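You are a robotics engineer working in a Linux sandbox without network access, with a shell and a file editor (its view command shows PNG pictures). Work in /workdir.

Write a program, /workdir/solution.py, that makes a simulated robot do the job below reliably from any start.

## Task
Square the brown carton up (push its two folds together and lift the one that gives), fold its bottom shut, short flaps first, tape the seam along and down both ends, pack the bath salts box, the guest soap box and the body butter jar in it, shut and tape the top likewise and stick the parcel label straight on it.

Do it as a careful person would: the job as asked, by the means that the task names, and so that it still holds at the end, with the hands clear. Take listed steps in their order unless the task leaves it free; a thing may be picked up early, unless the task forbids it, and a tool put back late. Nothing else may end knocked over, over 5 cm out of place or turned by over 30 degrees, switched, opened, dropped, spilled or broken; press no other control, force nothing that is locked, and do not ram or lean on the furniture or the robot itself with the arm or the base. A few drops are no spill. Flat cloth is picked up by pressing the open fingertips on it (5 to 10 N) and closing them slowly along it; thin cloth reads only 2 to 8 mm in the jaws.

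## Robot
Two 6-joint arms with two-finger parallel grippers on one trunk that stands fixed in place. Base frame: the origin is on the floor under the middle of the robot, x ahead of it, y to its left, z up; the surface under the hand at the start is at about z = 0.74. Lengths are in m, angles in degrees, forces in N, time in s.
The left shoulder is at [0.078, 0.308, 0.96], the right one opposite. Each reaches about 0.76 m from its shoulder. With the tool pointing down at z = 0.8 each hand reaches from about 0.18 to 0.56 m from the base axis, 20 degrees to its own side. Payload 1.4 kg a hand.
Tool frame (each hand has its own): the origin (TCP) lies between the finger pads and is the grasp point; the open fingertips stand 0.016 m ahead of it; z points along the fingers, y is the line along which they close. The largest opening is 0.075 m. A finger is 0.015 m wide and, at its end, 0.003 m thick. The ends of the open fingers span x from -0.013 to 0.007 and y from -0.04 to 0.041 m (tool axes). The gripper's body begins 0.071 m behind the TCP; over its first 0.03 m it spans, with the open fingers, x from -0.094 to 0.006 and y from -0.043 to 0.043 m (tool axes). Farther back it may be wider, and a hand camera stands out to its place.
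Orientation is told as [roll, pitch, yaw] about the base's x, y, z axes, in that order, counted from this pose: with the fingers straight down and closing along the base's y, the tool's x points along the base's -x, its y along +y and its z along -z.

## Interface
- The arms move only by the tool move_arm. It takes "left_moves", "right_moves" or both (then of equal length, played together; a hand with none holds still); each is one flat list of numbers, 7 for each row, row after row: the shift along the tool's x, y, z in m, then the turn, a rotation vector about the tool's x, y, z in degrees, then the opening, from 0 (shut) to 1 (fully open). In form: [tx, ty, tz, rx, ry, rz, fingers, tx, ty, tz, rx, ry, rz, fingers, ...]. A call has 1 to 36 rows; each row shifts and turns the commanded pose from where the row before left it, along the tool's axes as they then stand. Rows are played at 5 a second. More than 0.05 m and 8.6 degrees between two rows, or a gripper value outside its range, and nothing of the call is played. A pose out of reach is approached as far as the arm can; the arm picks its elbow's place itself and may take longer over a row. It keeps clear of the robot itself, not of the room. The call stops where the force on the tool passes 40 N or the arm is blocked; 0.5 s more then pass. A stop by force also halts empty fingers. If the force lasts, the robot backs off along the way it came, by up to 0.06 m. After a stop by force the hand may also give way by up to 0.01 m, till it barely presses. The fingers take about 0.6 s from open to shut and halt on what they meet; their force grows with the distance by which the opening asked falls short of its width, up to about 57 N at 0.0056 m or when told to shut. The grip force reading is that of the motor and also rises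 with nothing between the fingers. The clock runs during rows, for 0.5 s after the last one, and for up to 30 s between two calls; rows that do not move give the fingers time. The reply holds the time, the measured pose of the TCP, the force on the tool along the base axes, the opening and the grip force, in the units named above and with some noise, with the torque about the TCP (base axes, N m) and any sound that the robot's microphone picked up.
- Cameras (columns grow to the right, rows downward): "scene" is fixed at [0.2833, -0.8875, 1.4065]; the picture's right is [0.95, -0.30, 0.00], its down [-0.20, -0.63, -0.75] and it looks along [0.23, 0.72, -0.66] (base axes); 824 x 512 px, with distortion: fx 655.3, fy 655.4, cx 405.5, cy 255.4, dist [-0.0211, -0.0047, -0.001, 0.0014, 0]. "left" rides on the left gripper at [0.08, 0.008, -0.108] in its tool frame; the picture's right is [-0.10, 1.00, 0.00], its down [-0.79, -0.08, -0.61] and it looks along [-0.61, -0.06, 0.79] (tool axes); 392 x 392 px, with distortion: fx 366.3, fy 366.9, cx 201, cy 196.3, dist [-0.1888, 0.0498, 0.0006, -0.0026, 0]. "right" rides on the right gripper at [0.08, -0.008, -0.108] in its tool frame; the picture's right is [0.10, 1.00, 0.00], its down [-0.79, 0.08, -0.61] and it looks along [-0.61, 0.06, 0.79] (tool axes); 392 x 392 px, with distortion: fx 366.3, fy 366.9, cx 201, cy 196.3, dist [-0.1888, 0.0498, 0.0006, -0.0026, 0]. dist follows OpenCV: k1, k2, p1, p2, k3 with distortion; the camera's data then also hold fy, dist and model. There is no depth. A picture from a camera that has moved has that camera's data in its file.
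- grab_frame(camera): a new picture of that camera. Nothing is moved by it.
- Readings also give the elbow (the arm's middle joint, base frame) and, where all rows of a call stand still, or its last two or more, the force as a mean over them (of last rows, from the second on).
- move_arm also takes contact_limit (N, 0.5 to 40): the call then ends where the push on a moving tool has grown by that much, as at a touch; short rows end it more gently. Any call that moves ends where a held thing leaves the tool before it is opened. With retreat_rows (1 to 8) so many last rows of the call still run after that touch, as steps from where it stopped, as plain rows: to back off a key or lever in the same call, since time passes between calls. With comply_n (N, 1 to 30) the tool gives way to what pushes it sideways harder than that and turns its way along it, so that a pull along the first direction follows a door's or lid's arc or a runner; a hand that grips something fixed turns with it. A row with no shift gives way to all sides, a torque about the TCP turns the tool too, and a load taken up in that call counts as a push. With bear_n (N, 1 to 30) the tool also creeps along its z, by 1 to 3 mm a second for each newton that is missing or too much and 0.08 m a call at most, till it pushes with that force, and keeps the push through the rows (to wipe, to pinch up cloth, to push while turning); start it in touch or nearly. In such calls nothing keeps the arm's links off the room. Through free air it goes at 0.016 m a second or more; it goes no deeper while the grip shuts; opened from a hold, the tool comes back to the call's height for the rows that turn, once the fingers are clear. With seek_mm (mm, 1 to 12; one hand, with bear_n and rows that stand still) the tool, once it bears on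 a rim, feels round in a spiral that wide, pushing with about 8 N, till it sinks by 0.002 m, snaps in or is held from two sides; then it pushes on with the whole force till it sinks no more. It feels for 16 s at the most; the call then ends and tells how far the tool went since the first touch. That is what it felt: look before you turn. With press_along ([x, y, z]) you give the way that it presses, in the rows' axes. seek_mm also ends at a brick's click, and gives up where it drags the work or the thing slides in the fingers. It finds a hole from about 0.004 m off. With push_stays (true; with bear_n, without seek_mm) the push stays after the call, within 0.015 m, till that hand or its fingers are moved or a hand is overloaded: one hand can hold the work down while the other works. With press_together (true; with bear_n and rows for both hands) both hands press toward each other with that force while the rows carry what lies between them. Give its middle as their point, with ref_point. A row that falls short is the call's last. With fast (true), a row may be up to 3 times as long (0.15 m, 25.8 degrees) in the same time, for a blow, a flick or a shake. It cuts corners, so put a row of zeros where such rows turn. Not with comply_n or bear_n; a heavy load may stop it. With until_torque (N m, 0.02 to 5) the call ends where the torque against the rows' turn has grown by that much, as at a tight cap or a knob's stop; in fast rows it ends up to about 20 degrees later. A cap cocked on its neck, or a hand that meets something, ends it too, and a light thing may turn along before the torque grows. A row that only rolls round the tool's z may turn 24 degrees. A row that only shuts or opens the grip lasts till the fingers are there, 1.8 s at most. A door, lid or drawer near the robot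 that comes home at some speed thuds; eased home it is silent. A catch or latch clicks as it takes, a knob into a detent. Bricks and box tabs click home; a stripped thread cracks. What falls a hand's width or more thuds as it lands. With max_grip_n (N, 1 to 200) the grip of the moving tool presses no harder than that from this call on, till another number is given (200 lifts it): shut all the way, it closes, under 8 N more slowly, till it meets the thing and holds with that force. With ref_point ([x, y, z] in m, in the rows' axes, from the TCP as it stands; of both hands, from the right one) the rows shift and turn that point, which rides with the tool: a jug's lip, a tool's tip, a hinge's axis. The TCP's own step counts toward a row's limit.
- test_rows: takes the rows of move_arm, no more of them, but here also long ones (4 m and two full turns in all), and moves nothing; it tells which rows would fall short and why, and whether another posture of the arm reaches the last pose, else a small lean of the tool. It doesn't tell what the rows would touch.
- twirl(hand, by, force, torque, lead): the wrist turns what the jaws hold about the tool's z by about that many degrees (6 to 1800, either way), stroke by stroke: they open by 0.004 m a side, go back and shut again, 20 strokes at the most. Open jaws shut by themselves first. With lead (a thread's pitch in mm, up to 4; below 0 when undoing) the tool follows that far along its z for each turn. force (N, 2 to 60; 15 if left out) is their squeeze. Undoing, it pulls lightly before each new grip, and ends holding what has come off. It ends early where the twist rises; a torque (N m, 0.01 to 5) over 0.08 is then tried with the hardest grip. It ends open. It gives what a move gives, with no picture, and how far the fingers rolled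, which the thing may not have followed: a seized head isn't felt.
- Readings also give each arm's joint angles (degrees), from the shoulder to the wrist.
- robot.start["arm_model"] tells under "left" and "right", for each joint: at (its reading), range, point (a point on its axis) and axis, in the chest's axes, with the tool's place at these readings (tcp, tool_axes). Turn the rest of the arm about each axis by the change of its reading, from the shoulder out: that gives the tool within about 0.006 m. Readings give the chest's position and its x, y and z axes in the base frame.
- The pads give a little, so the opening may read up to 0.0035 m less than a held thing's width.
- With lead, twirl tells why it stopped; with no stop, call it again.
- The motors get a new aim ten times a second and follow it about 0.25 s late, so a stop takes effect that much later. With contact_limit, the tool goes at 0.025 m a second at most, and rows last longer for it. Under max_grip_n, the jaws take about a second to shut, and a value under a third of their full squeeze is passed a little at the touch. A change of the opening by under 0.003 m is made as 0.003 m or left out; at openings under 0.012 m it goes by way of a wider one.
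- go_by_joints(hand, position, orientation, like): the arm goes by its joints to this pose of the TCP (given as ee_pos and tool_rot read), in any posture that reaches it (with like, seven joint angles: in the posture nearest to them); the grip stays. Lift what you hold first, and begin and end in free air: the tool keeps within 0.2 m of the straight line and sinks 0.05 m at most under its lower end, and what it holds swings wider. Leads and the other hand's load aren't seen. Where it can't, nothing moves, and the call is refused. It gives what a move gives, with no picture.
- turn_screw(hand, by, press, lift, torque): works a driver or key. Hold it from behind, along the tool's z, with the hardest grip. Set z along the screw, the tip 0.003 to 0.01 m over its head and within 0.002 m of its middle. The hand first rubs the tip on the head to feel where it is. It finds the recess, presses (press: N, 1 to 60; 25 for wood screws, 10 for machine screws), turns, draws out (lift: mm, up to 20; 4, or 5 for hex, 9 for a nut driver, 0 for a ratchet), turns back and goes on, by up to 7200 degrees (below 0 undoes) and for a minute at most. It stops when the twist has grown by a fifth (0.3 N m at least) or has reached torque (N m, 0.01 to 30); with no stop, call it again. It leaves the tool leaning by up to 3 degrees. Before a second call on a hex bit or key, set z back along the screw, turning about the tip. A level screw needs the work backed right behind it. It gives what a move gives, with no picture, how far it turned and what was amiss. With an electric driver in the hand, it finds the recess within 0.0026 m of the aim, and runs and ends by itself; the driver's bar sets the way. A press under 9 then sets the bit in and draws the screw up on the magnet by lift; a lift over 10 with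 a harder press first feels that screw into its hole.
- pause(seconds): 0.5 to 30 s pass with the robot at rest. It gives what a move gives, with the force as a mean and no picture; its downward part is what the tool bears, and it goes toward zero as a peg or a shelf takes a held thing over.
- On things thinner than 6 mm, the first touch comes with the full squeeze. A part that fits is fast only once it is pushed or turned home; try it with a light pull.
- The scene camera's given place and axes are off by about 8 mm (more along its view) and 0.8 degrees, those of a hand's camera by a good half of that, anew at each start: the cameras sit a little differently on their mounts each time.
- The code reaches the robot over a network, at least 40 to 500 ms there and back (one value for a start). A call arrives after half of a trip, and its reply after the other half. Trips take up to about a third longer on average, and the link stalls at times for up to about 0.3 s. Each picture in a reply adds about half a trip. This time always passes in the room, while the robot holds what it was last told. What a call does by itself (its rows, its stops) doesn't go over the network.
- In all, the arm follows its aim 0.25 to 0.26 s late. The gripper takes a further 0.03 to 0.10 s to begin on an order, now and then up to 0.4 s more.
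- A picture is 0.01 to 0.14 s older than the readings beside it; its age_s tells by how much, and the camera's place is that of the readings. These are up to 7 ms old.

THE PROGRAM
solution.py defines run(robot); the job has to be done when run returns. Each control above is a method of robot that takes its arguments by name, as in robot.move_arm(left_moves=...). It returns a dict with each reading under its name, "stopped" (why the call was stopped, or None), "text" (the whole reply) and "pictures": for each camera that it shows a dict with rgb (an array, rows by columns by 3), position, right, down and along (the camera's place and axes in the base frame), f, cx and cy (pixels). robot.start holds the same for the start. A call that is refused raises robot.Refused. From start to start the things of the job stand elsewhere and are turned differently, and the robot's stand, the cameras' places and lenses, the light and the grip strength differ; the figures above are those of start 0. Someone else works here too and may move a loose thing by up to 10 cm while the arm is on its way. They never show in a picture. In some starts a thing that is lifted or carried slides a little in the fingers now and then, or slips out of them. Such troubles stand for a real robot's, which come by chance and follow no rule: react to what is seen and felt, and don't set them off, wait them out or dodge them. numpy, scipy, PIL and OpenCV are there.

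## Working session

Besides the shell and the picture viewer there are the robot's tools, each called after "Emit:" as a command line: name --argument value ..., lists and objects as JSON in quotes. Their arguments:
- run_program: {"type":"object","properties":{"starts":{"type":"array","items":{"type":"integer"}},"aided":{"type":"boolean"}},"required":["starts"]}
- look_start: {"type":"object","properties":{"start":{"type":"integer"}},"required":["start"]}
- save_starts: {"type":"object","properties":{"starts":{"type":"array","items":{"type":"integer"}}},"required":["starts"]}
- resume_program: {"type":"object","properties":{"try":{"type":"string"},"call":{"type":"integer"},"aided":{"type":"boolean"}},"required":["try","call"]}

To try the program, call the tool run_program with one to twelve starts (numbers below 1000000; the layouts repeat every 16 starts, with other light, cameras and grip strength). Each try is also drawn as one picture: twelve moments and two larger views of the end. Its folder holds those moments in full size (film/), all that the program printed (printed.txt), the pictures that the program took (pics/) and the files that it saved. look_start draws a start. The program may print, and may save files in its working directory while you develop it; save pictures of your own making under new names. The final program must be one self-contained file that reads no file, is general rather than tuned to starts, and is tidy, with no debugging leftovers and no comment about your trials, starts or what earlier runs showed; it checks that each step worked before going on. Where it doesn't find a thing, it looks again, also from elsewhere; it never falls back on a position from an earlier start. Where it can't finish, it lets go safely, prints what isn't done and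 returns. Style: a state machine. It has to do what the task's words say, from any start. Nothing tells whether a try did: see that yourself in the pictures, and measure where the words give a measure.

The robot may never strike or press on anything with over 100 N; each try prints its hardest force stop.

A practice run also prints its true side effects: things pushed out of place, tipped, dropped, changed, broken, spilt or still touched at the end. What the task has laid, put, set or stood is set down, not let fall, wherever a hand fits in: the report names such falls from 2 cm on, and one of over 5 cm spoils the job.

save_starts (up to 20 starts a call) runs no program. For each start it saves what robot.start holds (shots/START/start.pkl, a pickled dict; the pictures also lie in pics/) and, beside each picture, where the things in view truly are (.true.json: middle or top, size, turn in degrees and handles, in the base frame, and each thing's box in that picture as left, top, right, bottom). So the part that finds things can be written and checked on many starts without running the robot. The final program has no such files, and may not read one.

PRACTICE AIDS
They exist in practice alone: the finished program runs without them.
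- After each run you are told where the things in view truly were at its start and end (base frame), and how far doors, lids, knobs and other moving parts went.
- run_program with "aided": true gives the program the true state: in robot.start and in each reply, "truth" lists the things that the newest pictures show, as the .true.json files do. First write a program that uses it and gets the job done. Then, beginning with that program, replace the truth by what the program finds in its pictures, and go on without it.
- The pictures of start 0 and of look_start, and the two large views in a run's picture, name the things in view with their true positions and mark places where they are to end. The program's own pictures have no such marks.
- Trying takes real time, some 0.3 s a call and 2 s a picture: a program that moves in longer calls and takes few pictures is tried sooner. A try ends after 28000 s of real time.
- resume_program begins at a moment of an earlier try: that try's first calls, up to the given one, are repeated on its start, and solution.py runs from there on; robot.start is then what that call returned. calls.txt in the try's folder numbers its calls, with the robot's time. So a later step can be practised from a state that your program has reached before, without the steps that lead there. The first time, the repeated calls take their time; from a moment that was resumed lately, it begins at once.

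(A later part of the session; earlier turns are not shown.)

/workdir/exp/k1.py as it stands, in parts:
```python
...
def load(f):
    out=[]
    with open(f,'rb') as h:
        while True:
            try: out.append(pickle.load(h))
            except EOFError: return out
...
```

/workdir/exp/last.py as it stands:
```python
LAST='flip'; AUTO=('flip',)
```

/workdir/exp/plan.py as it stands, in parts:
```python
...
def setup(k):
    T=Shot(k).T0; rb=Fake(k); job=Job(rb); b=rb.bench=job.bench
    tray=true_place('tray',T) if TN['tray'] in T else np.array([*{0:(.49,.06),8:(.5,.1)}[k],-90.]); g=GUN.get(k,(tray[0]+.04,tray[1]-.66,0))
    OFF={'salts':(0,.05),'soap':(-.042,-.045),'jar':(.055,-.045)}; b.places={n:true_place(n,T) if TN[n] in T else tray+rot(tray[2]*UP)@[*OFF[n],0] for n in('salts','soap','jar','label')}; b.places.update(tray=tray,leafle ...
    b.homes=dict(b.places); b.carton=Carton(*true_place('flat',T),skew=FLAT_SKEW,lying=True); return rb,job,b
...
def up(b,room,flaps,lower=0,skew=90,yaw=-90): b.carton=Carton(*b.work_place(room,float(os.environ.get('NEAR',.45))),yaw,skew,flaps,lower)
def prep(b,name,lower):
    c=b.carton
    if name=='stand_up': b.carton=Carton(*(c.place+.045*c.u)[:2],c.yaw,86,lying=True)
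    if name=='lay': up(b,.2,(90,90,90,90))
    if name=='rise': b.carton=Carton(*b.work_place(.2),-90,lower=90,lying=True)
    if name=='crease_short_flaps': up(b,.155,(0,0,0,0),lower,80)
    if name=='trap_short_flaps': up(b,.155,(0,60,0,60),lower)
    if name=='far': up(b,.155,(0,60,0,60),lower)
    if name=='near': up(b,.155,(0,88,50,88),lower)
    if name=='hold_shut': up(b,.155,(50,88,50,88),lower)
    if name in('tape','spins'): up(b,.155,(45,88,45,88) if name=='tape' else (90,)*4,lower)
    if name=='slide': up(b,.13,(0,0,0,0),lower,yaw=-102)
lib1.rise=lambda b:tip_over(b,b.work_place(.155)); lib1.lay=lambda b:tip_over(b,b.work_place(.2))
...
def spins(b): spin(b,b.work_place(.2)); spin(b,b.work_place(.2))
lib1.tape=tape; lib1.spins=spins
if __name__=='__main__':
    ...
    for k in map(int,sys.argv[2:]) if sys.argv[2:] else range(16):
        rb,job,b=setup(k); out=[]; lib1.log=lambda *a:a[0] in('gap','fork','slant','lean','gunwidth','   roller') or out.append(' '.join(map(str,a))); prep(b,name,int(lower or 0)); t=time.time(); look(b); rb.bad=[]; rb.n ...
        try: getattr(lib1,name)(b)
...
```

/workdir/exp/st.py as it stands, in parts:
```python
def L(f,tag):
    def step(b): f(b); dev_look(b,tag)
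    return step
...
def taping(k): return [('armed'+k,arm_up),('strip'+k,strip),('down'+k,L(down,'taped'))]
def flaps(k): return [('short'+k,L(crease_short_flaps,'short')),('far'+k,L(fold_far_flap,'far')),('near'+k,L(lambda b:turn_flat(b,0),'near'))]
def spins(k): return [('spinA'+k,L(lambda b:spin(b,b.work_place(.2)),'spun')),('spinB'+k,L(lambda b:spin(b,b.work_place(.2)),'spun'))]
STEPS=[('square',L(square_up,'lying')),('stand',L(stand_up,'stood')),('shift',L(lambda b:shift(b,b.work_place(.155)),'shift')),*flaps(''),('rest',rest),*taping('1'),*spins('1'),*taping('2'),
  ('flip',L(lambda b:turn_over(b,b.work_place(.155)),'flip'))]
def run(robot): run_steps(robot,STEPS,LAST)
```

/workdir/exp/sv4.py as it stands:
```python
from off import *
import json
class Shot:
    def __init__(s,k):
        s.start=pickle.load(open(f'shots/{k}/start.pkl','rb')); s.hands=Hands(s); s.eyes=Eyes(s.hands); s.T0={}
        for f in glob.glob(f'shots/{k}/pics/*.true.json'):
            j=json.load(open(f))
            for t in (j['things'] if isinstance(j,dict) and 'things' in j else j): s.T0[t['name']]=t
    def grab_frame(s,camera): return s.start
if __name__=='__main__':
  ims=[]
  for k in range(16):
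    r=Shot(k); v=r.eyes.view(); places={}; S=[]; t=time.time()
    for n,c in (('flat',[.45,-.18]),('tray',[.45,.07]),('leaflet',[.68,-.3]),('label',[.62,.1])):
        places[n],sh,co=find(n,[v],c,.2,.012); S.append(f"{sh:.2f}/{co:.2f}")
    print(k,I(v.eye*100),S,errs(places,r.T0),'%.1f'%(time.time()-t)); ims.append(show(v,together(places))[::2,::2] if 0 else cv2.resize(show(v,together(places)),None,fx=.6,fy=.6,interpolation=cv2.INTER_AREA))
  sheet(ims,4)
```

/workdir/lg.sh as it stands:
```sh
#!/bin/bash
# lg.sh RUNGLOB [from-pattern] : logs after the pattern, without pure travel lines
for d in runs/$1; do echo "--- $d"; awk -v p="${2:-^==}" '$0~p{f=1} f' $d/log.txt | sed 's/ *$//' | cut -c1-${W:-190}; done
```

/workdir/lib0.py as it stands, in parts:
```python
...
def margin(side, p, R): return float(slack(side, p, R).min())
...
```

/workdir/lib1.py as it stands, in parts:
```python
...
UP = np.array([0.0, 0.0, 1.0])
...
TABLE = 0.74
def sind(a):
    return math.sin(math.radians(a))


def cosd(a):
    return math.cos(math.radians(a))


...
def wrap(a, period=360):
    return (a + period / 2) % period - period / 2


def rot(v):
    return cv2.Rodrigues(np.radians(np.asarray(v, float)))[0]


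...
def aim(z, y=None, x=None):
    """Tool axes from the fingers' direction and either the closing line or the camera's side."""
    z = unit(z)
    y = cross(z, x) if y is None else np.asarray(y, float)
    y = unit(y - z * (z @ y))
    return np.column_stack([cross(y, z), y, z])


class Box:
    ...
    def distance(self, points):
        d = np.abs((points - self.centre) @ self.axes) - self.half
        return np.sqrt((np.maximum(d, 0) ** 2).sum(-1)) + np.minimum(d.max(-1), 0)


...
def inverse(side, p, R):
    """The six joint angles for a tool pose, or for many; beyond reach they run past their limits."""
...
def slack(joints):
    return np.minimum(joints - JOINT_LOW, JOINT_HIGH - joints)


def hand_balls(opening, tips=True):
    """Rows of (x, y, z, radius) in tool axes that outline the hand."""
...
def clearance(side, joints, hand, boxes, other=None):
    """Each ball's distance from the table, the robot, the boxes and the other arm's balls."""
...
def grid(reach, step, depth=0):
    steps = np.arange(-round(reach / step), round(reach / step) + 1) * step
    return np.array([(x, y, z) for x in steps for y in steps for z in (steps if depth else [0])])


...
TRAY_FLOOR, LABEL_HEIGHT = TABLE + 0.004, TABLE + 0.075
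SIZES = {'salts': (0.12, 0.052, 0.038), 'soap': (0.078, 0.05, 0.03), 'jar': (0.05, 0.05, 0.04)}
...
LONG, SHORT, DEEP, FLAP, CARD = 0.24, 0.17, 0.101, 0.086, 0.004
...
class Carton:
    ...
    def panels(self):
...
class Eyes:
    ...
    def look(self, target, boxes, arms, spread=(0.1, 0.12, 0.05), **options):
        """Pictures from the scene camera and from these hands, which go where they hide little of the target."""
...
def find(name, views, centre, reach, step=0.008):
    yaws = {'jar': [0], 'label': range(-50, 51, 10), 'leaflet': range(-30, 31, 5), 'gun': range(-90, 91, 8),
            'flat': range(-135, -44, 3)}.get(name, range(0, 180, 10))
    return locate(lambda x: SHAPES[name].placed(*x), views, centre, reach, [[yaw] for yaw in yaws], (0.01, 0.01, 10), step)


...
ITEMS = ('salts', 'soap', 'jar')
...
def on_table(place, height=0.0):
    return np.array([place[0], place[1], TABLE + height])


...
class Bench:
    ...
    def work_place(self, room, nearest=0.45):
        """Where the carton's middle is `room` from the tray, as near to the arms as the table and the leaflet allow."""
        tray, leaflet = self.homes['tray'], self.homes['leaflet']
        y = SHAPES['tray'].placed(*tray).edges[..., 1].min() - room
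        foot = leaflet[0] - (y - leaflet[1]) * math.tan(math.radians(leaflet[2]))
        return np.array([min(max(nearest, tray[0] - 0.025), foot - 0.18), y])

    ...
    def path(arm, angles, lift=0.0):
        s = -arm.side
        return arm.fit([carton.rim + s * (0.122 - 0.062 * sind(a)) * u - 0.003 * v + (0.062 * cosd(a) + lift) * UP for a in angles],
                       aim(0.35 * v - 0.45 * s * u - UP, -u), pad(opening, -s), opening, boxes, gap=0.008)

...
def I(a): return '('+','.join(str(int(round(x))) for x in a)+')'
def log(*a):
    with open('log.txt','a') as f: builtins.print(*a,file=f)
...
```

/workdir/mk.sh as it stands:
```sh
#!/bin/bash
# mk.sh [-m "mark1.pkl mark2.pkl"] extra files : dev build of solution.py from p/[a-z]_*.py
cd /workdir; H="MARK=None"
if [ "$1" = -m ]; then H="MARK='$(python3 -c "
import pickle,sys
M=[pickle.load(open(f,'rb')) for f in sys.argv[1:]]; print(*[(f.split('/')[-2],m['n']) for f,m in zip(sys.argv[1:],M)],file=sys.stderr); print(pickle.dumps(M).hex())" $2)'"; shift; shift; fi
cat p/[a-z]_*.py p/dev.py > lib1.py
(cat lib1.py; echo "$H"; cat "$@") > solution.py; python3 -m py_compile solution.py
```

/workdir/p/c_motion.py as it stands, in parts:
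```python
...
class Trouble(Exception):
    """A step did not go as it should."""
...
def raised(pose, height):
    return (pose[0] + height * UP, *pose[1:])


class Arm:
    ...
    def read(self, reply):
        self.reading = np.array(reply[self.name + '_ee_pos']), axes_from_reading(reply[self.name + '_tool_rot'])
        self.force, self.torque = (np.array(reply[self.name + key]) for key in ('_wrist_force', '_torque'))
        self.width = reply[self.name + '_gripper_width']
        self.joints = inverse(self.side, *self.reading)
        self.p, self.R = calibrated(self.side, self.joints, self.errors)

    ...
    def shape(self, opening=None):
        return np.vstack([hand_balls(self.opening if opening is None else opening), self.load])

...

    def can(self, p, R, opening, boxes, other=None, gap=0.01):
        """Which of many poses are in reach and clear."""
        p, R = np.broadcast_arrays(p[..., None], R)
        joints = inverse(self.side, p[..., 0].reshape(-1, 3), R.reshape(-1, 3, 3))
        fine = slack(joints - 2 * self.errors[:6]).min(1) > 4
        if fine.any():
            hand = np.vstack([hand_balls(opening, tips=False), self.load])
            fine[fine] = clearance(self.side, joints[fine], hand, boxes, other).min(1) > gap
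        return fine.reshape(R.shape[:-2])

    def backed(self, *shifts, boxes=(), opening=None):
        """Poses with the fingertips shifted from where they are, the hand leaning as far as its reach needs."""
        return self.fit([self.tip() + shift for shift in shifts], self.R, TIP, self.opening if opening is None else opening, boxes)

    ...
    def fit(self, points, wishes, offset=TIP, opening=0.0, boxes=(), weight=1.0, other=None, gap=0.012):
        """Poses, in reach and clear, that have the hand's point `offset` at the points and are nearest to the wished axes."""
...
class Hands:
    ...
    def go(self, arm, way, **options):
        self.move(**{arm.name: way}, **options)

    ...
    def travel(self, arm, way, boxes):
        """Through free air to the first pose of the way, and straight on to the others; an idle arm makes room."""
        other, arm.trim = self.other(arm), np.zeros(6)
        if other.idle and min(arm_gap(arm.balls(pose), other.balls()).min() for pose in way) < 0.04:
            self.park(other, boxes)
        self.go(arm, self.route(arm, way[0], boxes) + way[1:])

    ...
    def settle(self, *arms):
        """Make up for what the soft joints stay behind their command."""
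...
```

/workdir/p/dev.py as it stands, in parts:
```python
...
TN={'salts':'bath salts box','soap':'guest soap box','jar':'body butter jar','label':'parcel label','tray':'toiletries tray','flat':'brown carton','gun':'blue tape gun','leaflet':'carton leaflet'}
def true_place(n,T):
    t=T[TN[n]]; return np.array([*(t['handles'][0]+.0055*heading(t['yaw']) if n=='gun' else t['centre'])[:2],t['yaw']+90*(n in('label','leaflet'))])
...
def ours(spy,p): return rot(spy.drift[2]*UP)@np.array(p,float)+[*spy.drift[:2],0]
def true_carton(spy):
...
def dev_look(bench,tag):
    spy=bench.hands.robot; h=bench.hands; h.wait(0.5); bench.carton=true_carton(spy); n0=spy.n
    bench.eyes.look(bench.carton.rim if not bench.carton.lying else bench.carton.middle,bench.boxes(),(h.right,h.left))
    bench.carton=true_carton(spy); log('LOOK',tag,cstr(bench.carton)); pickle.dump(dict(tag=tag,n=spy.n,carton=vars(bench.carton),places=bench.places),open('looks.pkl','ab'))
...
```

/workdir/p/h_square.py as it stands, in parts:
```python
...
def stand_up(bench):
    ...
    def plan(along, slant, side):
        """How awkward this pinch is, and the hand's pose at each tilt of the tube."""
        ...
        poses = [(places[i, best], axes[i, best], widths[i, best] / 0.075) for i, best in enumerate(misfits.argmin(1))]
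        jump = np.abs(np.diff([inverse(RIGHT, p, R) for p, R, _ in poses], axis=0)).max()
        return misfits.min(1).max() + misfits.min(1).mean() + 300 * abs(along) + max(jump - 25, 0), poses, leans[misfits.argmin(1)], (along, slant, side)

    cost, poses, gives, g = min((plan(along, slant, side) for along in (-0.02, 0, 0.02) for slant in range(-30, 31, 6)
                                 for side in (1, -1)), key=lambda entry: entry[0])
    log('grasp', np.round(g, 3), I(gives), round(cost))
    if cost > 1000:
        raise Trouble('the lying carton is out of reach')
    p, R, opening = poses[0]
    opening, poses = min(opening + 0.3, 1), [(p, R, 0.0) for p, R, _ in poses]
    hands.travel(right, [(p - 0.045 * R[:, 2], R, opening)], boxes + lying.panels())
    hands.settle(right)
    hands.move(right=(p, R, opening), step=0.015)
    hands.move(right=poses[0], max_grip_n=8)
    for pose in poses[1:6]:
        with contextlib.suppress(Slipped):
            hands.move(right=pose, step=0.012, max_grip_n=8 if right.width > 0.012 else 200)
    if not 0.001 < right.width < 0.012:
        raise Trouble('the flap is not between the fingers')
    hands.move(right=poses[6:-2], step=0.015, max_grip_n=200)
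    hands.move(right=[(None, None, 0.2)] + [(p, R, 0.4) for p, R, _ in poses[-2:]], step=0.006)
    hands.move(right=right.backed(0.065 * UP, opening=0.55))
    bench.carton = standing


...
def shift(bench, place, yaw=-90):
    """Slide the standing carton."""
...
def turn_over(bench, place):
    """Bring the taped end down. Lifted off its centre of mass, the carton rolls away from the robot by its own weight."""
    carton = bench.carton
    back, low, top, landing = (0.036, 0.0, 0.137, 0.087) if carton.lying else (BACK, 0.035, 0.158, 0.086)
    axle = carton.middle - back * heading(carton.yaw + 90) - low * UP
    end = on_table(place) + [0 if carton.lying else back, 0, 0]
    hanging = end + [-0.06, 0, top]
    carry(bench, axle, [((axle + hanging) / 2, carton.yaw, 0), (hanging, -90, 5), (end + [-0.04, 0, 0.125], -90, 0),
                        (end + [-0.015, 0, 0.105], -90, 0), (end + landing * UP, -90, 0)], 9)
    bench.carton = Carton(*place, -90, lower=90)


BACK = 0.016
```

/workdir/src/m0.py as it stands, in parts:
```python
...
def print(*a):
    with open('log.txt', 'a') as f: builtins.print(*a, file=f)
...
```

```bash
cd /workdir; python3 - <<'E'
s=open('p/h_square.py').read()
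s=s.replace("(0.036, 0.0, 0.137, 0.087) if carton.lying else (BACK, 0.035, 0.158, 0.086)","(0.036, 0.0, 0.147, 0.087) if carton.lying else (0.016, 0.035, 0.168, 0.086)").replace("\n\nBACK = 0.016\n","")
open('p/h_square.py','w').write(s)
s=open('p/c_motion.py').read()
i=s.index("    def can("); j=s.index("    def backed(")
s=s[:i]+'''    def margin(self, p, R, hand, boxes, other=None):
        """For many poses: the room round the arm, or less where a joint is near its limit."""
        p, R = np.broadcast_arrays(p[..., None], R)
        joints = inverse(self.side, p[..., 0].reshape(-1, 3), R.reshape(-1, 3, 3))
        room = 0.004 * (slack(joints - 2 * self.errors[:6]).min(1) - 1.5)
        fine = room > 0
        if fine.any():
            room[fine] = np.minimum(room[fine], clearance(self.side, joints[fine], hand, boxes, other).min(1))
        return np.where(fine, room, room - 0.05).reshape(R.shape[:-2])

    def can(self, p, R, opening, boxes):
        return self.margin(p, R, np.vstack([hand_balls(opening, tips=False), self.load]), boxes) > 0.01

'''+s[j:]
open('p/c_motion.py','w').write(s)
E
cat > p/k_pack.py <<'E'
# ---------------------------------------------------------------- packing

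SLOTS = {'salts': (0.0, 0.036), 'soap': (-0.036, -0.034), 'jar': (0.044, -0.034)}
SLANTS = np.arange(-35, 36, 5)
ITEM_GRIPS = np.array([aim([sind(slant), 0, -cosd(slant)], x=[1, 0, 0]) for slant in SLANTS])


def grip_height(name):
    return SIZES[name][2] / 2 + 0.008


def item_balls(name):
    """Balls that fill an item, in its own axes from the grip point; the first is its middle."""
    length, width, height = SIZES[name]
    return np.array([(x * (length - height) / 2, y * (width - height) / 2, -0.008, height / 2)
                     for x, y in ((0, 0), (1, 1), (1, -1), (-1, 1), (-1, -1))])


def over_item(name, places, lift=0.0):
    """For each of the item's places and each grip: the hand's place and axes."""
    points = np.array([on_table(place, TRAY_FLOOR - TABLE + grip_height(name) + lift) for place in places])
    return points[:, None], np.array([rot(place[2] * UP) for place in places])[:, None] @ ITEM_GRIPS


def reach_margins(bench, arm, name, places):
    hand, boxes = hand_balls(1.0) + [0, 0, 0, -0.004], bench.boxes(name)
    return np.minimum(*(arm.margin(*over_item(name, places, lift), hand, boxes) for lift in (0, 0.06))).clip(max=0.016)


def same_places(name, place):
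    """The item's place under each yaw at which it looks the same."""
    return place + np.arange(0, 360, 15 if name == 'jar' else 180)[:, None] * UP


def packing_poses(bench, name):
    """For each grip: the room that the hand has at best in the carton, and that pose."""
    carton, (along, across) = bench.carton, SLOTS[name]
    leans = np.repeat(np.arange(-6, 19, 3), 2)
    axes = np.array([rot(lean * carton.u) @ rot((carton.yaw + 180 * (i % 2)) * UP) for i, lean in enumerate(leans)])[:, None] @ ITEM_GRIPS
    points = carton.place + along * carton.u + across * carton.v + np.outer(2 * CARD + grip_height(name) + 0.0004 * abs(leans), UP)
    hand = hand_balls((SIZES[name][1] + 0.01) / 0.075, tips=False)
    rooms = bench.hands.right.margin(points[:, None], axes, hand, carton.panels()).clip(max=0.012) - 0.0002 * abs(leans)[:, None]
    return rooms.max(0), [(points[best], axes[best, i]) for i, best in enumerate(rooms.argmax(0))]


def take_item(bench, arm, name, place, grip):
    hands, right_there = bench.hands, over_item(name, [place])
    pose = (right_there[0][0, 0], right_there[1][0, grip], 1.0)
    hands.travel(arm, [raised(pose, 0.06), raised(pose, 0.04)], bench.boxes())
    hands.settle(arm)
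    hands.go(arm, pose, step=0.012)
    hands.go(arm, (None, None, 0.0), max_grip_n=20)
    log('width', arm.width)
    if abs(arm.width - SIZES[name][1] + 0.002) > 0.006:
        raise Trouble('the ' + name + ' is not between the fingers')
    balls = item_balls(name)
    arm.load, arm.weight = np.column_stack([balls[:, :3] @ ITEM_GRIPS[grip], balls[:, 3]]), 1.5
    del bench.places[name]
    hands.go(arm, raised((*pose[:2], 0.0), 0.06), step=0.015)


def set_down(bench, arm, name, way):
    """Lower the item along the way, let go, and come back."""
    hands, opening = bench.hands, (SIZES[name][1] + 0.01) / 0.075
    hands.go(arm, way[1:-1], step=0.02)
    hands.settle(arm)
    hands.go(arm, raised(way[-1], -0.003), step=0.008)
    arm.load, arm.weight = arm.load[:0], 0.0
    hands.go(arm, [(*way[-1][:2], opening)] * 3 + [(p, R, opening) for p, R, _ in way[-2::-1]], step=0.02, max_grip_n=200)


def hand_over(bench, name, grips):
    """The left hand sets the item where the right one can take it with one of these grips."""
    left, right, tray = bench.hands.left, bench.hands.right, bench.places['tray']
    origins, others = same_places(name, bench.places[name]), bench.boxes(name)
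    spots = np.array([(*(on_table(tray) + rot(tray[2] * UP) @ shift)[:2], yaw) for shift in grid(0.07, 0.014) for yaw in range(0, 360, 15)])
    corners = np.array([on_table(spot, 0.02) + item_balls(name)[:, :3] @ rot(spot[2] * UP).T for spot in spots])
    free = np.min([box.distance(corners) for box in others] + [0.012 - Box(on_table(tray), tray[2], [0.1, 0.1, 1]).distance(corners)], 0)
    spots = spots[free.min(1) > SIZES[name][2] / 2 + 0.02]
    if not len(spots):
        raise Trouble('the tray has no room')
    takes, puts = reach_margins(bench, left, name, origins), reach_margins(bench, left, name, spots)
    turned = spots + [0, 0, 180]
    retakes = np.maximum(*(reach_margins(bench, right, name, each)[:, grips].max(1) for each in (spots, turned)))
    scores = np.minimum(np.minimum(takes.max(0), puts), retakes[:, None]) + 0.1 * retakes[:, None] - 0.00003 * abs(SLANTS)
    spot, grip = np.unravel_index(scores.argmax(), scores.shape)
    log('relay', name, I(spots[spot] * [1000, 1000, 1]), SLANTS[grip], round(scores.max() * 1000))
    if scores.max() < 0:
        raise Trouble('the ' + name + ' is out of reach')
    origin = origins[(takes[:, grip] - 1e-5 * abs(wrap(origins[:, 2] - spots[spot, 2]))).argmax()]
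    take_item(bench, left, name, origin, grip)
    points, axes = over_item(name, [spots[spot]])
    way = [(points[0, 0] + height * UP, axes[0, grip], 0.0) for height in (0.06, 0.015, 0)]
    bench.hands.travel(left, way[:1], bench.boxes())
    set_down(bench, left, name, way)
    bench.places[name] = spots[spot]


def pack(bench, name):
    """Set the item in the carton, or first within the right hand's reach. Tells whether it is in."""
    right, carton, origins = bench.hands.right, bench.carton, same_places(name, bench.places[name])
    rooms, poses = packing_poses(bench, name)
    grips = rooms > rooms.max() - 0.004
    takes = reach_margins(bench, right, name, origins)
    scores = np.where(grips, takes + 0.5 * (rooms - rooms.max()), -1)
    log('rooms', name, I(rooms * 1000), 'direct', round(scores.max() * 1000))
    if scores.max() < 0.006:
        hand_over(bench, name, grips)
        return False
    origin, grip = np.unravel_index(scores.argmax(), scores.shape)
    take_item(bench, right, name, origins[origin], grip)
    p, R = poses[grip]
    inward = -carton.v * ((p - carton.place) @ carton.v)
    steps = ((0.21, 0.8), (0.17, 0.7), (0.13, 0.6), (0.09, 0.4), (0.055, 0))
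    way = right.fit([p + height * UP + share * inward for height, share in steps], R, np.zeros(3), 0.7, carton.panels(), gap=0.008)
    way = [(p, R, 0.0) for p, R, _ in way] + [(p + 0.015 * UP, R, 0.0), (p, R, 0.0)]
    bench.hands.travel(right, way[:1], bench.boxes())
    set_down(bench, right, name, way)
    return True
E
cat >> exp/plan_add.py <<'E'
E
python3 - <<'E'
s=open('/workdir/exp/plan.py').read()
s=s.replace("lib1.tape=tape;","""def packing(b):
    rb=b.hands.robot; rb.held=.049
    for n in ('jar','soap','salts'):
        for i in range(3):
            if pack(b,n): break
lib1.packing=packing; lib1.flip=lambda b:turn_over(b,b.work_place(.17))
lib1.tape=tape;""").replace("    if name=='slide':","    if name=='packing': up(b,.17,(0,0,0,0),90)\n    if name=='flip': up(b,.2,(90,)*4)\n    if name=='slide':").replace("'gunwidth',","'gunwidth','width',")
open('/workdir/exp/plan.py','w').write(s)
E
rm exp/plan_add.py; ./mk.sh exp/st.py exp/last.py; time python3 -W ignore exp/plan.py packing 5 13
```

```text
packing
  5 rooms jar (-3,1,2,2,0,-1,2,-4,-18,-14,-2,2,-8,-14,-7) direct 15 rooms soap (-11,-7,-1,2,2,2,-2,-14,-18,-6,2,2,2,-5,-15) direct -118 TROUBLE#11 the tray has no room 2s
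  13 rooms jar (-3,1,2,2,0,-1,2,-4,-18,-14,-2,2,2,-6,-7) direct 15 rooms soap (-11,-7,2,2,2,2,-2,-5,-18,-6,2,2,2,-10,-15) direct 10 rooms salts (-2,-4,-9,-15,-22,-14,-5,3,4,2,-10,-19,-30,-41,-33) direct -217 TROUBLE#22 the tray has no room 4s
real	0m6.785s
user	0m6.382s
sys	0m0.345s
```

```bash
cd /workdir; sed -i "s/same_places(name, bench.places\[name\]), bench.boxes(name)$/same_places(name, bench.places[name]), bench.boxes(name, 'tray')/" p/k_pack.py; ./mk.sh exp/st.py exp/last.py; time python3 -W ignore exp/plan.py packing | sed 's/rooms \([a-z]*\) ([-0-9,]*)/\1/g'
```

```text
packing
  0 jar direct 15 soap direct 9 salts direct -284 relay salts (448,74,105) 10 15 salts direct 13 TROUBLE#31 no clear way for the right arm 5s
  1 jar direct 15 soap direct 9 salts direct -239 relay salts (448,50,105) 5 16 salts direct 15 TROUBLE#31 no clear way for the right arm 5s
  2 #24arms-70 #25arms-70 #26arms-68 #27arms-60 #28arms-68 jar direct 15 soap direct -118 relay soap (448,44,210) 0 11 soap direct 10 TROUBLE#28 no clear way for the right arm 5s
  3 #24arms-69 #25arms-50 #26arms-51 #27arms-44 #28arms-54 jar direct 15 soap direct -192 relay soap (405,159,210) 0 11 soap direct 9 TROUBLE#28 no clear way for the right arm 4s
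  4 #24arms-85 #25arms-83 #26arms-90 #27arms-87 #28arms-90 #29arms-81 jar direct 15 soap direct -149 relay soap (384,122,60) 0 11 soap direct 10 salts direct -341 relay salts (412,108,165) 0 16 salts direct 14 TROUBLE#45 no clear way for the right arm 8s
  5 #24arms-70 #25arms-70 #26arms-68 #27arms-60 #28arms-68 jar direct 15 soap direct -118 relay soap (448,44,210) 0 11 soap direct 10 TROUBLE#28 no clear way for the right arm 5s
  6 jar direct 16 soap direct 10 salts direct -96 relay salts (391,66,120) 0 16 salts direct 15 TROUBLE#32 no clear way for the right arm 6s
  7 #27arms-16 #28arms-11 #31arms-15 jar direct 15 soap direct 10 salts direct -79 relay salts (410,63,135) 0 17 salts direct 15 TROUBLE#31 no clear way for the right arm 6s
  8 jar direct 15 soap direct -95 relay soap (458,44,195) 0 11 soap direct 10 TROUBLE#21 no clear way for the right arm 3s
  9 jar direct 15 soap direct 10 salts direct -58 relay salts (398,-14,105) -15 15 salts direct 15 TROUBLE#32 no clear way for the right arm 7s
  10 #24arms-85 #25arms-83 #26arms-90 #27arms-87 #28arms-90 #29arms-81 jar direct 15 soap direct -149 relay soap (384,122,60) 0 11 soap direct 10 salts direct -341 relay salts (412,108,165) 0 16 salts direct 14 TROUBLE#45 no clear way for the right arm 7s
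  11 jar direct 15 soap direct -169 relay soap (440,149,105) 0 -58 TROUBLE#11 the soap is out of reach 2s
  12 jar direct 15 soap direct 10 salts direct -58 relay salts (398,-14,105) -15 15 salts direct 15 TROUBLE#33 no clear way for the right arm 6s
  13 jar direct 15 soap direct 10 salts direct -217 relay salts (538,-22,270) 30 -51 TROUBLE#22 the salts is out of reach 4s
  14 jar direct 15 soap direct 9 salts direct -239 relay salts (448,50,105) 5 16 salts direct 15 TROUBLE#31 no clear way for the right arm 5s
  15 jar direct 15 soap direct 9 salts direct -239 relay salts (448,50,105) 5 16 salts direct 15 TROUBLE#31 no clear way for the right arm 5s
real	1m23.681s
user	1m20.287s
sys	0m3.472s
```

```bash
cd /workdir; python3 - <<'E'
s=open('p/k_pack.py').read()
i=s.index("    spots = np.array([(*(on_table(tray)"); j=s.index("    if not len(spots)")
s=s[:i]+'''    spots = np.array([(tray[0] + x, tray[1] + y, yaw) for x in np.arange(-0.07, 0.03, 0.015) for y in np.arange(-0.22, 0.08, 0.015)
                      for yaw in range(0, 360, 15)])
    corners = np.array([on_table(spot, 0.02) + item_balls(name)[:, :3] @ rot(spot[2] * UP).T for spot in spots])
    beside, radius = Box(on_table(tray), tray[2], [0.1, 0.105, 1]).distance(corners), SIZES[name][2] / 2 + 0.008
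    flat = (beside.max(1) < -radius) | (beside.min(1) > radius + 0.01) & (corners[..., 0].min(1) > tray[0] - 0.11 + radius)
    spots = spots[flat & (np.min([box.distance(corners).min(1) for box in others], 0) > radius + 0.012)]
'''+s[j:]
s=s.replace("    log('relay',","    log('takes',I(takes.max(0)*1000),'puts',I(puts.max(0)*1000),'re',round(retakes.max()*1000))\n    log('relay',")
open('p/k_pack.py','w').write(s)
s=open('/workdir/exp/plan.py').read()
s=s.replace("            if pack(b,n): break","            b.hands.left.idle=b.hands.right.idle=True\n            if pack(b,n): break").replace("up(b,.17,(0,0,0,0),90)","up(b,max(.18,b.work_place(0)[1]+.23),(0,0,0,0),90)")
open('/workdir/exp/plan.py','w').write(s)
E
./mk.sh exp/st.py exp/last.py; time python3 -W ignore exp/plan.py packing 11 13 5 4| sed 's/rooms \([a-z]*\) ([-0-9,]*)/\1/g'
```

```text
packing
  11 jar direct 15 soap direct -169 takes (10,10,10,10,10,10,11,11,-152,-164,-162,-160,-160,-161,-163) puts (10,10,10,10,10,10,11,11,10,10,9,9,9,9,9) re 10 relay soap (436,139,225) 0 11 soap direct 9 salts direct -193 takes (14,14,14,14,14,14,2,-120,-116,-112,-109,-107,-106,-106,-107) puts (14,14,14,14,14,14,15,15,14,14,13,13,13,13,13) re 14 relay salts (451,79,105) -10 15 salts direct 13 7s
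  13 jar direct 16 soap direct 10 salts direct -217 takes (-128,-199,-274,-350,-430,-501,-419,-342,-268,-199,-135,-61,-52,-51,-52) puts (14,14,14,14,14,14,15,15,14,14,13,13,13,13,13) re 15 relay salts (454,-34,255) 30 -51 TROUBLE#21 the salts is out of reach 4s
  5 jar direct 16 soap direct -118 takes (10,10,10,10,10,10,11,11,10,10,9,9,9,9,9) puts (10,10,10,10,10,10,11,11,10,10,9,9,9,9,9) re 11 relay soap (435,45,150) 0 12 soap direct 10 salts direct -407 takes (14,14,14,14,14,-67,15,15,14,14,13,13,13,13,13) puts (14,14,14,14,14,14,15,15,14,14,13,13,13,13,13) re 14 relay salts (450,75,105) 0 15 salts direct 13 7s
  4 jar direct 16 soap direct -149 takes (10,10,10,10,10,10,11,11,10,10,9,9,9,9,9) puts (14,14,14,14,14,14,15,15,14,14,13,13,13,13,13) re 15 relay soap (385,-40,225) 0 12 soap direct 13 salts direct -341 takes (14,14,14,14,14,14,15,15,14,14,13,13,13,13,13) puts (16,16,16,16,16,16,16,16,16,16,16,16,16,16,16) re 16 relay salts (400,-25,195) 0 17 salts direct 16 10s
real	0m28.849s
user	0m27.387s
sys	0m1.576s
```

```bash
cd /workdir; cat > /tmp/t.py <<'E'
import sys; sys.path.insert(0,'/workdir/exp')
from plan import *
for k in range(16):
    rb,job,b=setup(k); print(k,*[n+I(b.places[n]*[1000,1000,1]) for n in ('tray','salts','soap','jar','label')])
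rb,job,b=setup(13)
P,R=over_item('salts',same_places('salts',b.places['salts']))
for i in range(2):
    for g in range(0,15,2): print(i,SLANTS[g],I(inverse(1,P[i,0],R[i,g])),I(inverse(1,P[i,0]+.06*UP,R[i,g])))
E
python3 -W ignore /tmp/t.py
```

```text
0 tray(490,60,-90) salts(547,49,-89) soap(452,89,-89) jar(454,-8,-89) label(674,67,-6)
1 tray(490,50,-90) salts(540,50,-90) soap(445,92,-90) jar(445,-5,-90) label(683,56,2)
2 tray(490,100,-90) salts(540,100,-90) soap(445,142,-90) jar(445,45,-90) label(655,108,-7)
3 tray(453,119,-156) salts(473,73,-156) soap(473,177,-156) jar(384,138,-156) label(634,70,0)
4 tray(440,150,-90) salts(490,150,-90) soap(395,192,-90) jar(395,95,-90) label(612,140,-9)
5 tray(490,100,-90) salts(540,100,-90) soap(445,142,-90) jar(445,45,-90) label(684,70,0)
6 tray(390,94,-87) salts(440,97,-87) soap(343,133,-87) jar(349,36,-87) label(562,106,-1)
7 tray(412,91,-5) salts(416,141,-5) soap(366,50,-5) jar(463,42,-5) label(584,70,0)
8 tray(500,100,-90) salts(554,103,-86) soap(457,139,-86) jar(463,42,-86) label(664,54,0)
9 tray(440,0,-90) salts(490,0,-90) soap(395,42,-90) jar(395,-55,-90) label(618,6,-19)
10 tray(440,150,-90) salts(490,150,-90) soap(395,192,-90) jar(395,95,-90) label(630,137,0)
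11 tray(491,119,-165) salts(504,71,-165) soap(520,173,-165) jar(426,149,-165) label(678,88,12)
12 tray(440,0,-90) salts(490,0,-90) soap(395,42,-90) jar(395,-55,-90) label(601,-24,-2)
13 tray(509,-9,-87) salts(559,-7,-87) soap(462,31,-87) jar(466,-66,-87) label(676,-39,3)
14 tray(490,50,-90) salts(540,50,-90) soap(445,92,-90) jar(445,-5,-90) label(684,20,0)
15 tray(490,50,-90) salts(540,50,-90) soap(445,92,-90) jar(445,-5,-90) label(684,20,0)
0 -35 (36,84,-183,101,116,135) (36,78,-196,106,116,135)
0 -25 (34,82,-133,94,110,130) (34,77,-148,99,110,130)
0 -15 (32,82,-87,88,102,126) (32,76,-102,93,102,126)
0 -5 (29,82,-46,82,94,122) (29,76,-61,88,94,122)
0 5 (27,82,-9,76,86,120) (27,76,-23,82,86,120)
0 15 (24,81,24,68,77,118) (24,77,10,77,77,118)
0 25 (22,73,45,51,67,117) (22,68,40,60,67,117)
0 35 (20,71,55,39,58,117) (20,65,53,47,58,117)
1 -35 (27,78,28,54,60,-55) (27,76,12,66,60,-55)
1 -25 (29,82,-10,65,69,-55) (29,75,-24,71,69,-55)
1 -15 (32,81,-48,70,78,-55) (32,75,-64,77,78,-55)
1 -5 (34,82,-90,76,86,-53) (34,76,-105,81,86,-53)
1 5 (36,83,-135,81,94,-51) (36,77,-148,86,94,-51)
1 15 (38,84,-182,86,101,-48) (38,79,-193,92,101,-48)
1 25 (40,86,-231,92,108,-45) (40,81,-238,97,108,-45)
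1 35 (41,88,-280,98,114,-40) (41,83,-283,103,114,-40)
```

```bash
cd /workdir; cat > p/k_pack.py <<'E'
# ---------------------------------------------------------------- packing

SLOTS = {'salts': (0.0, 0.036), 'soap': (-0.036, -0.034), 'jar': (0.044, -0.034)}
SLANTS = np.arange(-35, 36, 5)
ITEM_GRIPS = np.array([aim([sind(slant), 0, -cosd(slant)], x=[1, 0, 0]) for slant in SLANTS])


def grip_height(name):
    return SIZES[name][2] / 2 + 0.008


def item_balls(name):
    """Balls that fill an item, in its own axes from the grip point; the first is its middle."""
    length, width, height = SIZES[name]
    return np.array([(x * (length - height) / 2, y * (width - height) / 2, -0.008, height / 2)
                     for x, y in ((0, 0), (1, 1), (1, -1), (-1, 1), (-1, -1))])


def over_item(name, places, lift=0.0):
    """For each of the item's places: the hand's place, and its axes for each grip."""
    points = np.array([on_table(place, TRAY_FLOOR - TABLE + grip_height(name) + lift) for place in places])
    return points[:, None], np.array([rot(place[2] * UP) for place in places])[:, None] @ ITEM_GRIPS


def reach_margins(bench, arm, name, places):
    hand, boxes = hand_balls(1.0) + [0, 0, 0, -0.004], bench.boxes(name)
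    return np.minimum(*(arm.margin(*over_item(name, places, lift), hand, boxes) for lift in (0, 0.06))).clip(max=0.016)


def ways_to_take(bench, arm, name):
    """For each grip: the margin that the arm has at best, and the yaw for it. The fingers turn a box that is a little askew."""
    turns = np.arange(0, 360, 6)
    askew = np.abs(wrap(turns, 180)) * (name != 'jar')
    places = bench.places[name] + turns[askew < 15, None] * UP
    margins = reach_margins(bench, arm, name, places) - 0.0003 * askew[askew < 15, None]
    rolls = inverse(arm.side, on_table(places[0]), np.array([rot(yaw * UP) @ ITEM_GRIPS[0] for yaw in places[:, 2]]))[:, 5]
    return margins.max(0), places[(margins - 1e-6 * np.abs(rolls)[:, None]).argmax(0), 2]


def packing_poses(bench, name):
    """For each grip: the room that the hand has at best in the carton, and that pose."""
    carton, (along, across) = bench.carton, SLOTS[name]
    leans, sides = np.repeat(np.arange(-6, 19, 3), 2), np.tile([0, 180], 9)
    axes = np.array([rot(lean * carton.u) @ rot((carton.yaw + side) * UP) for lean, side in zip(leans, sides)])[:, None] @ ITEM_GRIPS
    points = carton.place + along * carton.u + across * carton.v + np.outer(2 * CARD + grip_height(name) + 0.0004 * abs(leans), UP)
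    hand = hand_balls((SIZES[name][1] + 0.01) / 0.075, tips=False)
    rooms = bench.hands.right.margin(points[:, None], axes, hand, carton.panels()).clip(max=0.012) - 0.0002 * abs(leans)[:, None]
    return rooms.max(0), [(points[best], axes[best, i]) for i, best in enumerate(rooms.argmax(0))]


def take_item(bench, arm, name, yaw, grip):
    hands, (points, axes) = bench.hands, over_item(name, [(*bench.places[name][:2], yaw)])
    pose = (points[0, 0], axes[0, grip], 1.0)
    hands.travel(arm, [raised(pose, 0.06), raised(pose, 0.04)], bench.boxes())
    hands.settle(arm)
    hands.go(arm, pose, step=0.012)
    hands.go(arm, (None, None, 0.0), max_grip_n=20)
    log('width', arm.width)
    if abs(arm.width - SIZES[name][1] + 0.002) > 0.006:
        raise Trouble('the ' + name + ' is not between the fingers')
    balls = item_balls(name)
    arm.load, arm.weight = np.column_stack([balls[:, :3] @ ITEM_GRIPS[grip], balls[:, 3]]), 1.5
    del bench.places[name]
    hands.go(arm, raised(arm.goal, 0.06), step=0.015)


def set_down(bench, arm, name, way):
    """Lower the item along the way, let go, and come back."""
    hands, opening = bench.hands, (SIZES[name][1] + 0.01) / 0.075
    hands.travel(arm, way[:1], bench.boxes())
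    hands.go(arm, way[1:-1], step=0.02)
    hands.settle(arm)
    hands.go(arm, raised(way[-1], -0.004), step=0.008)
    arm.load, arm.weight = arm.load[:0], 0.0
    hands.go(arm, [(*way[-1][:2], opening)] * 3 + [(p, R, opening) for p, R, _ in way[-2::-1]], step=0.02, max_grip_n=200)


def hand_over(bench, name, grips):
    """The left hand sets the item on or beside the tray, where the right one can take it with one of these grips."""
    left, right, tray = bench.hands.left, bench.hands.right, bench.places['tray']
    spots = np.array([(tray[0] + x, tray[1] + y, yaw) for x in np.arange(-0.07, 0.03, 0.015) for y in np.arange(-0.22, 0.08, 0.015)
                      for yaw in range(0, 360, 15)])
    corners = np.array([on_table(spot, 0.02) + item_balls(name)[:, :3] @ rot(spot[2] * UP).T for spot in spots])
    beside, radius = Box(on_table(tray), tray[2], [0.1, 0.105, 1]).distance(corners), SIZES[name][2] / 2 + 0.008
    flat = (beside.max(1) < -radius) | (beside.min(1) > radius + 0.01) & (corners[..., 0].min(1) > tray[0] - 0.11 + radius)
    spots = spots[flat & (np.min([box.distance(corners).min(1) for box in bench.boxes(name, 'tray')], 0) > radius + 0.012)]
    if not len(spots):
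        raise Trouble('there is no room to pass the ' + name + ' on')
    takes, yaws = ways_to_take(bench, left, name)
    retakes = np.max([reach_margins(bench, right, name, spots + turn * UP)[:, grips] for turn in (0, 180)], (0, 2))[:, None]
    scores = np.minimum(np.minimum(takes, reach_margins(bench, left, name, spots)), retakes) + 0.1 * retakes
    scores -= 3e-5 * abs(SLANTS) + 1e-5 * abs(wrap(spots[:, 2:] - yaws)) + 0.003 * spots[:, 1:2]
    spot, grip = np.unravel_index(scores.argmax(), scores.shape)
    log('relay', name, I(spots[spot] * [1000, 1000, 1]), SLANTS[grip], round(scores.max() * 1000))
    if scores.max() < 0:
        raise Trouble('the ' + name + ' is out of reach')
    take_item(bench, left, name, yaws[grip], grip)
    points, axes = over_item(name, [spots[spot]])
    set_down(bench, left, name, [(points[0, 0] + height * UP, axes[0, grip], 0.0) for height in (0.06, 0.015, 0)])
    bench.places[name] = spots[spot]


def pack(bench, name):
    """Set the item in the carton, or first within the right hand's reach. Tells whether it is in."""
    right, carton = bench.hands.right, bench.carton
    (rooms, poses), (takes, yaws) = packing_poses(bench, name), ways_to_take(bench, right, name)
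    grips = rooms > rooms.max() - 0.004
    scores = np.where(grips, takes + 0.5 * (rooms - rooms.max()), -1)
    log('rooms', name, I(rooms * 1000), 'direct', round(scores.max() * 1000))
    if scores.max() < 0.005:
        hand_over(bench, name, grips)
        return False
    grip = scores.argmax()
    take_item(bench, right, name, yaws[grip], grip)
    p, R = poses[grip]
    inward = -carton.v * ((p - carton.place) @ carton.v)
    steps = ((0.21, 0.8), (0.17, 0.7), (0.13, 0.6), (0.09, 0.4), (0.055, 0))
    way = right.fit([p + height * UP + share * inward for height, share in steps], R, np.zeros(3), 0.7, carton.panels(), gap=0.008)
    set_down(bench, right, name, [(p, R, 0.0) for p, R, _ in way] + [(p + 0.015 * UP, R, 0.0), (p, R, 0.0)])
    return True
E
./mk.sh exp/st.py exp/last.py; (python3 -W ignore exp/plan.py packing 0 1 2 3 4 5 6 7 > /tmp/a.txt & python3 -W ignore exp/plan.py packing 8 9 10 11 12 13 14 15 > /tmp/b.txt; wait); cat /tmp/a.txt /tmp/b.txt | sed 's/rooms \([a-z]*\) ([-0-9,]*)/\1/g'
```

```text
packing
  0 jar direct 16 soap direct 9 salts direct -193 relay salts (435,35,105) -35 15 salts direct 15 6s
  1 jar direct 16 soap direct 9 salts direct -152 relay salts (435,25,105) -35 15 salts direct 15 6s
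  2 jar direct 16 soap direct -66 relay soap (435,60,120) 0 11 soap direct 10 salts direct -321 relay salts (450,75,105) -15 14 salts direct 13 7s
  3 jar direct 15 soap direct -142 relay soap (413,139,210) 0 10 soap direct 9 salts direct -173 relay salts (413,64,120) 0 15 salts direct 15 7s
  4 jar direct 16 soap direct -98 relay soap (385,-10,165) 0 12 soap direct 14 salts direct -266 relay salts (400,-10,180) 0 16 salts direct 16 9s
  5 jar direct 16 soap direct -66 relay soap (435,60,120) 0 11 soap direct 10 salts direct -321 relay salts (450,75,105) -15 14 salts direct 13 8s
  6 jar direct 16 soap direct 10 salts direct 3 relay salts (350,69,90) 0 16 salts direct 15 7s
  7 jar direct 15 soap direct 10 salts direct -79 relay salts (387,36,180) 0 16 salts direct 15 6s
packing
  8 jar direct 15 soap direct -69 relay soap (445,45,150) 0 11 soap direct 10 salts direct -437 relay salts (445,75,105) -25 14 salts direct 13 7s
  9 jar direct 16 soap direct 10 salts direct 12 5s
  10 jar direct 16 soap direct -98 relay soap (385,-10,165) 0 12 soap direct 14 salts direct -266 relay salts (400,-10,180) 0 16 salts direct 16 9s
  11 jar direct 15 soap direct -169 relay soap (436,139,225) 0 10 soap direct 9 salts direct -144 relay salts (451,79,105) -10 14 salts direct 13 8s
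  12 jar direct 16 soap direct 10 salts direct 11 6s
  13 jar direct 16 soap direct 10 salts direct -121 relay salts (454,-34,255) 35 12 salts direct 15 6s
  14 jar direct 16 soap direct 9 salts direct -152 relay salts (435,25,105) -35 15 salts direct 15 7s
  15 jar direct 16 soap direct 9 salts direct -152 relay salts (435,25,105) -35 15 salts direct 15 7s
```

```bash
cd /workdir; sed -i 's/scores -= 3e-5/scores -= 8e-5/' p/k_pack.py; cat >> p/dev.py <<'E'
def dev_item(b,n):
    spy=b.hands.robot; h=b.hands; h.left.idle=h.right.idle=True; old=b.places[n]
    v=b.eyes.look(on_table(old,.03),b.boxes(),(h.left,h.right),spread=(.05,.05,.02))
    p,*q=find(n,v,old,.11); t=true_place(n,spy.truth); t=np.array([*ours(spy,[*t[:2],0])[:2],t[2]+spy.drift[2]]); log('ITEM',n,I(p*[1000,1000,1]),'moved',I((p-old)*[1000,1000,1]),'err',I((p-t)*[1000,1000,1]),np.round(q,2)); b.places[n]=p
def in_carton(b):
    spy=b.hands.robot; C=true_carton(spy); log('IN',*[n+I((ours(spy,spy.truth[TN[n]]['centre'])-C.place)@C.axes*1000)+f"t{spy.truth[TN[n]].get('tilt',0)}" for n in ITEMS])
E
python3 - <<'E'
s=open('/workdir/exp/st.py').read()
s=s.replace("STEPS=[","""def packs(n):
    def step(b):
        for i in range(3):
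            dev_item(b,n)
            if pack(b,n): break
        b.hands.left.idle=b.hands.right.idle=True; dev_look(b,'packed'); in_carton(b)
    return step
STEPS=[""").replace("'flip'))]","'flip')),*[(n,packs(n)) for n in ('jar','soap','salts')],\n  ('shift2',L(lambda b:shift(b,b.work_place(.155)),'shift')),*flaps('2'),*taping('3'),*spins('2'),*taping('4')]")
open('/workdir/exp/st.py','w').write(s)
E
echo "LAST='salts'; AUTO=('jar','soap','salts')" > exp/last.py; ./mk.sh -m "runs/094_start5/mark_flip.pkl" exp/st.py exp/last.py
```

```text
('094_start5', 468)
```

Emit:
resume_program --try "094_start5" --call 468 --aided true

```text
start 5: the program ran to its end; ended at 704 s after 30 calls; force stops 1, the hardest at 48 N; side effects: pc carton left top is still touched; pc balm is still touched; picture: runs/095_start5/film.png
truly, at the start (base frame, m): brown carton middle [0.511, -0.173, 0.742], turned -94.0 degrees; bath salts box middle [0.54, 0.1, 0.763], turned -90.0 degrees; brown carton inside top [0.466, -0.17, 0.828], turned -94.0 degrees; guest soap box middle [0.445, 0.142, 0.759], turned -90.0 degrees; body butter jar middle [0.445, 0.045, 0.764], turned -90.0 degrees; parcel label middle [0.684, 0.07, 0.815], turned -90.0 degrees; brown carton left bottom flap middle [0.424, -0.132, 0.749], turned to 0.0 degrees (shut 90.0, open 0.0); brown carton front bottom flap middle [0.417, -0.166, 0.742], turned to 0.0 degrees (shut 90.0, open 0.0); brown carton back bottom flap middle [0.406, -0.336, 0.752], turned to 0.0 degrees (shut 90.0, open 0.0); brown carton left wall middle [0.513, -0.138, 0.749], turned to 2.0 degrees (shut 90.0, open 0.0); brown carton right bottom flap middle [0.408, -0.371, 0.745], turned to -0.0 degrees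 (shut 90.0, open 0.0); brown carton back wall middle [0.5, -0.342, 0.752], turned to 178.0 degrees (shut 90.0, open 0.0); brown carton right wall middle [0.497, -0.377, 0.745], turned to 2.0 degrees (shut 90.0, open 0.0); brown carton left top flap middle [0.603, -0.144, 0.749], turned to 0.0 degrees (shut 90.0, open 0.0); brown carton front top flap middle [0.605, -0.179, 0.742], turned to 0.0 degrees (shut 90.0, open 0.0); toiletries tray middle [0.49, 0.1, 0.745], turned -90.0 degrees
truly, at the end (base frame, m): brown carton middle [0.351, -0.151, 0.8], turned 84.0 degrees; bath salts box middle [0.54, 0.1, 0.763], turned -90.0 degrees; brown carton inside top [0.437, -0.157, 0.756], turned 84.0 degrees; guest soap box middle [0.445, 0.142, 0.759], turned -90.0 degrees; body butter jar middle [0.401, -0.242, 0.803], turned -42.0 degrees; parcel label middle [0.684, 0.07, 0.815], turned -90.0 degrees; brown carton left wall middle [0.424, -0.281, 0.792], turned to 89.9 degrees (shut 90.0, open 0.0); brown carton left bottom flap middle [0.429, -0.235, 0.748], turned to 89.9 degrees (shut 90.0, open 0.0); brown carton left top flap middle [0.423, -0.288, 0.881], turned to -1.7 degrees (shut 90.0, open 0.0); brown carton front bottom flap middle [0.394, -0.152, 0.75], turned to 90.2 degrees (shut 90.0, open 0.0); brown carton back bottom flap middle [0.481, -0.161, 0.75], turned to 90.1 degrees (shut 90.0, open 0.0); brown carton front top flap middle [0.349, -0.157, 0.894], turned to -1.4 degrees (shut 90.0, open 0.0); brown carton back wall middle [0.523, -0.169, 0.8], turned to 90.1 degrees (shut 90.0, open 0.0); brown carton back top flap middle [0.522, -0.176, 0.894], turned to 0.3 degrees (shut 90.0, open 0.0); brown carton right bottom flap middle [0.446,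 -0.079, 0.759], turned to 89.9 degrees (shut 90.0, open 0.0); brown carton right wall middle [0.45, -0.039, 0.809], turned to 89.9 degrees (shut 90.0, open 0.0)
truly, parts that move: brown carton left bottom flap turns from 90 (shut) to 0 (open) degrees: 0 at the start, 0 to 90 on the way, 89.9 at the end; brown carton front bottom flap turns from 90 (shut) to 0 (open) degrees: 0 at the start, 0 to 90.3 on the way, 90.2 at the end; brown carton back bottom flap turns from 90 (shut) to 0 (open) degrees: 0 at the start, 0 to 90.3 on the way, 90.1 at the end; brown carton left wall turns from 90 (shut) to 0 (open) degrees: 2 at the start, 2 to 89.9 on the way, 89.9 at the end; brown carton right bottom flap turns from 90 (shut) to 0 (open) degrees: -0 at the start, -0 to 90 on the way, 89.9 at the end; brown carton back wall turns from 90 (shut) to 0 (open) degrees: 178 at the start, 90.1 to 178 on the way, 90.1 at the end; brown carton right wall turns from 90 (shut) to 0 (open) degrees: 2 at the start, 2 to 89.9 on the way, 89.9 at the end; brown carton left top flap turns from 90 (shut) to 0 (open) degrees: 0 at the start, -1.7 to 1.1 on the way, -1.7 at the end
```

```bash
cd /workdir; ./lg.sh "095*"
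```

```text
--- runs/095_start5
== jar
#471 L(416,56,949)e(-2,-2,-1)f(0,0,-3)w75 up(442,-147,-95,90)(0,1,0,-1) t90 z792
#473 R(325,-43,1074)e(0,-2,1)f(-3,-1,-1)w75 up(442,-147,-95,90)(0,1,0,-1) t90 z792
ITEM jar (442,53,-1) moved (-1,0,-2) err (-1,0,88) [0.75 0.48]
rooms jar (-20,-6,-3,2,0,-2,2,-5,-17,-15,-3,-1,-13,-14,-7) direct 11
#479 L(361,377,1008)e(-2,-4,0)f(5,1,2)w75 up(442,-147,-95,90)(0,1,0,-1) t90 z792
#481 R(440,57,802)e(-6,0,5)f(0,0,2)w75 up(442,-147,-95,90)(0,1,0,-1) t90 z792
#484 R(447,57,796)e(1,1,-1)f(-8,-7,0)w75 up(442,-147,-95,90)(0,1,0,-1) t90 z792
#486 R(446,56,759)e(0,-1,2)f(-1,0,3)w75 up(442,-147,-95,90)(0,1,0,-1) t90 z792
#488 R(447,56,758)e(1,-1,1)f(1,2,3)w48 up(442,-147,-95,90)(0,1,0,-1) t90 z792
width 0.0484
#490 R(451,58,813)e(5,2,-4)f(0,1,-4)w48 up(443,-147,-95,90)(0,1,0,-1) t90 z792
#492 R(433,-184,976)e(1,1,5)f(-1,0,1)w48 up(443,-147,-95,90)(0,1,0,-1) t90 z792
#494 R(400,-213,788)e(-5,-28,13)f(-5,-2,33)w48 up(439,-150,-95,90)(-1,-2,0,-1) t90 z798
#497 R(404,-227,792)e(-1,-41,17)f(0,0,18)w48 up(439,-151,-95,90)(-1,-2,0,-1) t90 z800 stopped in row 2 (right hand): F at 48 N
TROUBLE jar stopped in row 2 (right hand): the force on the tool passed its limit at 48 N (the readings are from after the stop); the commanded pose is now the measured one
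MARK trouble 497
```

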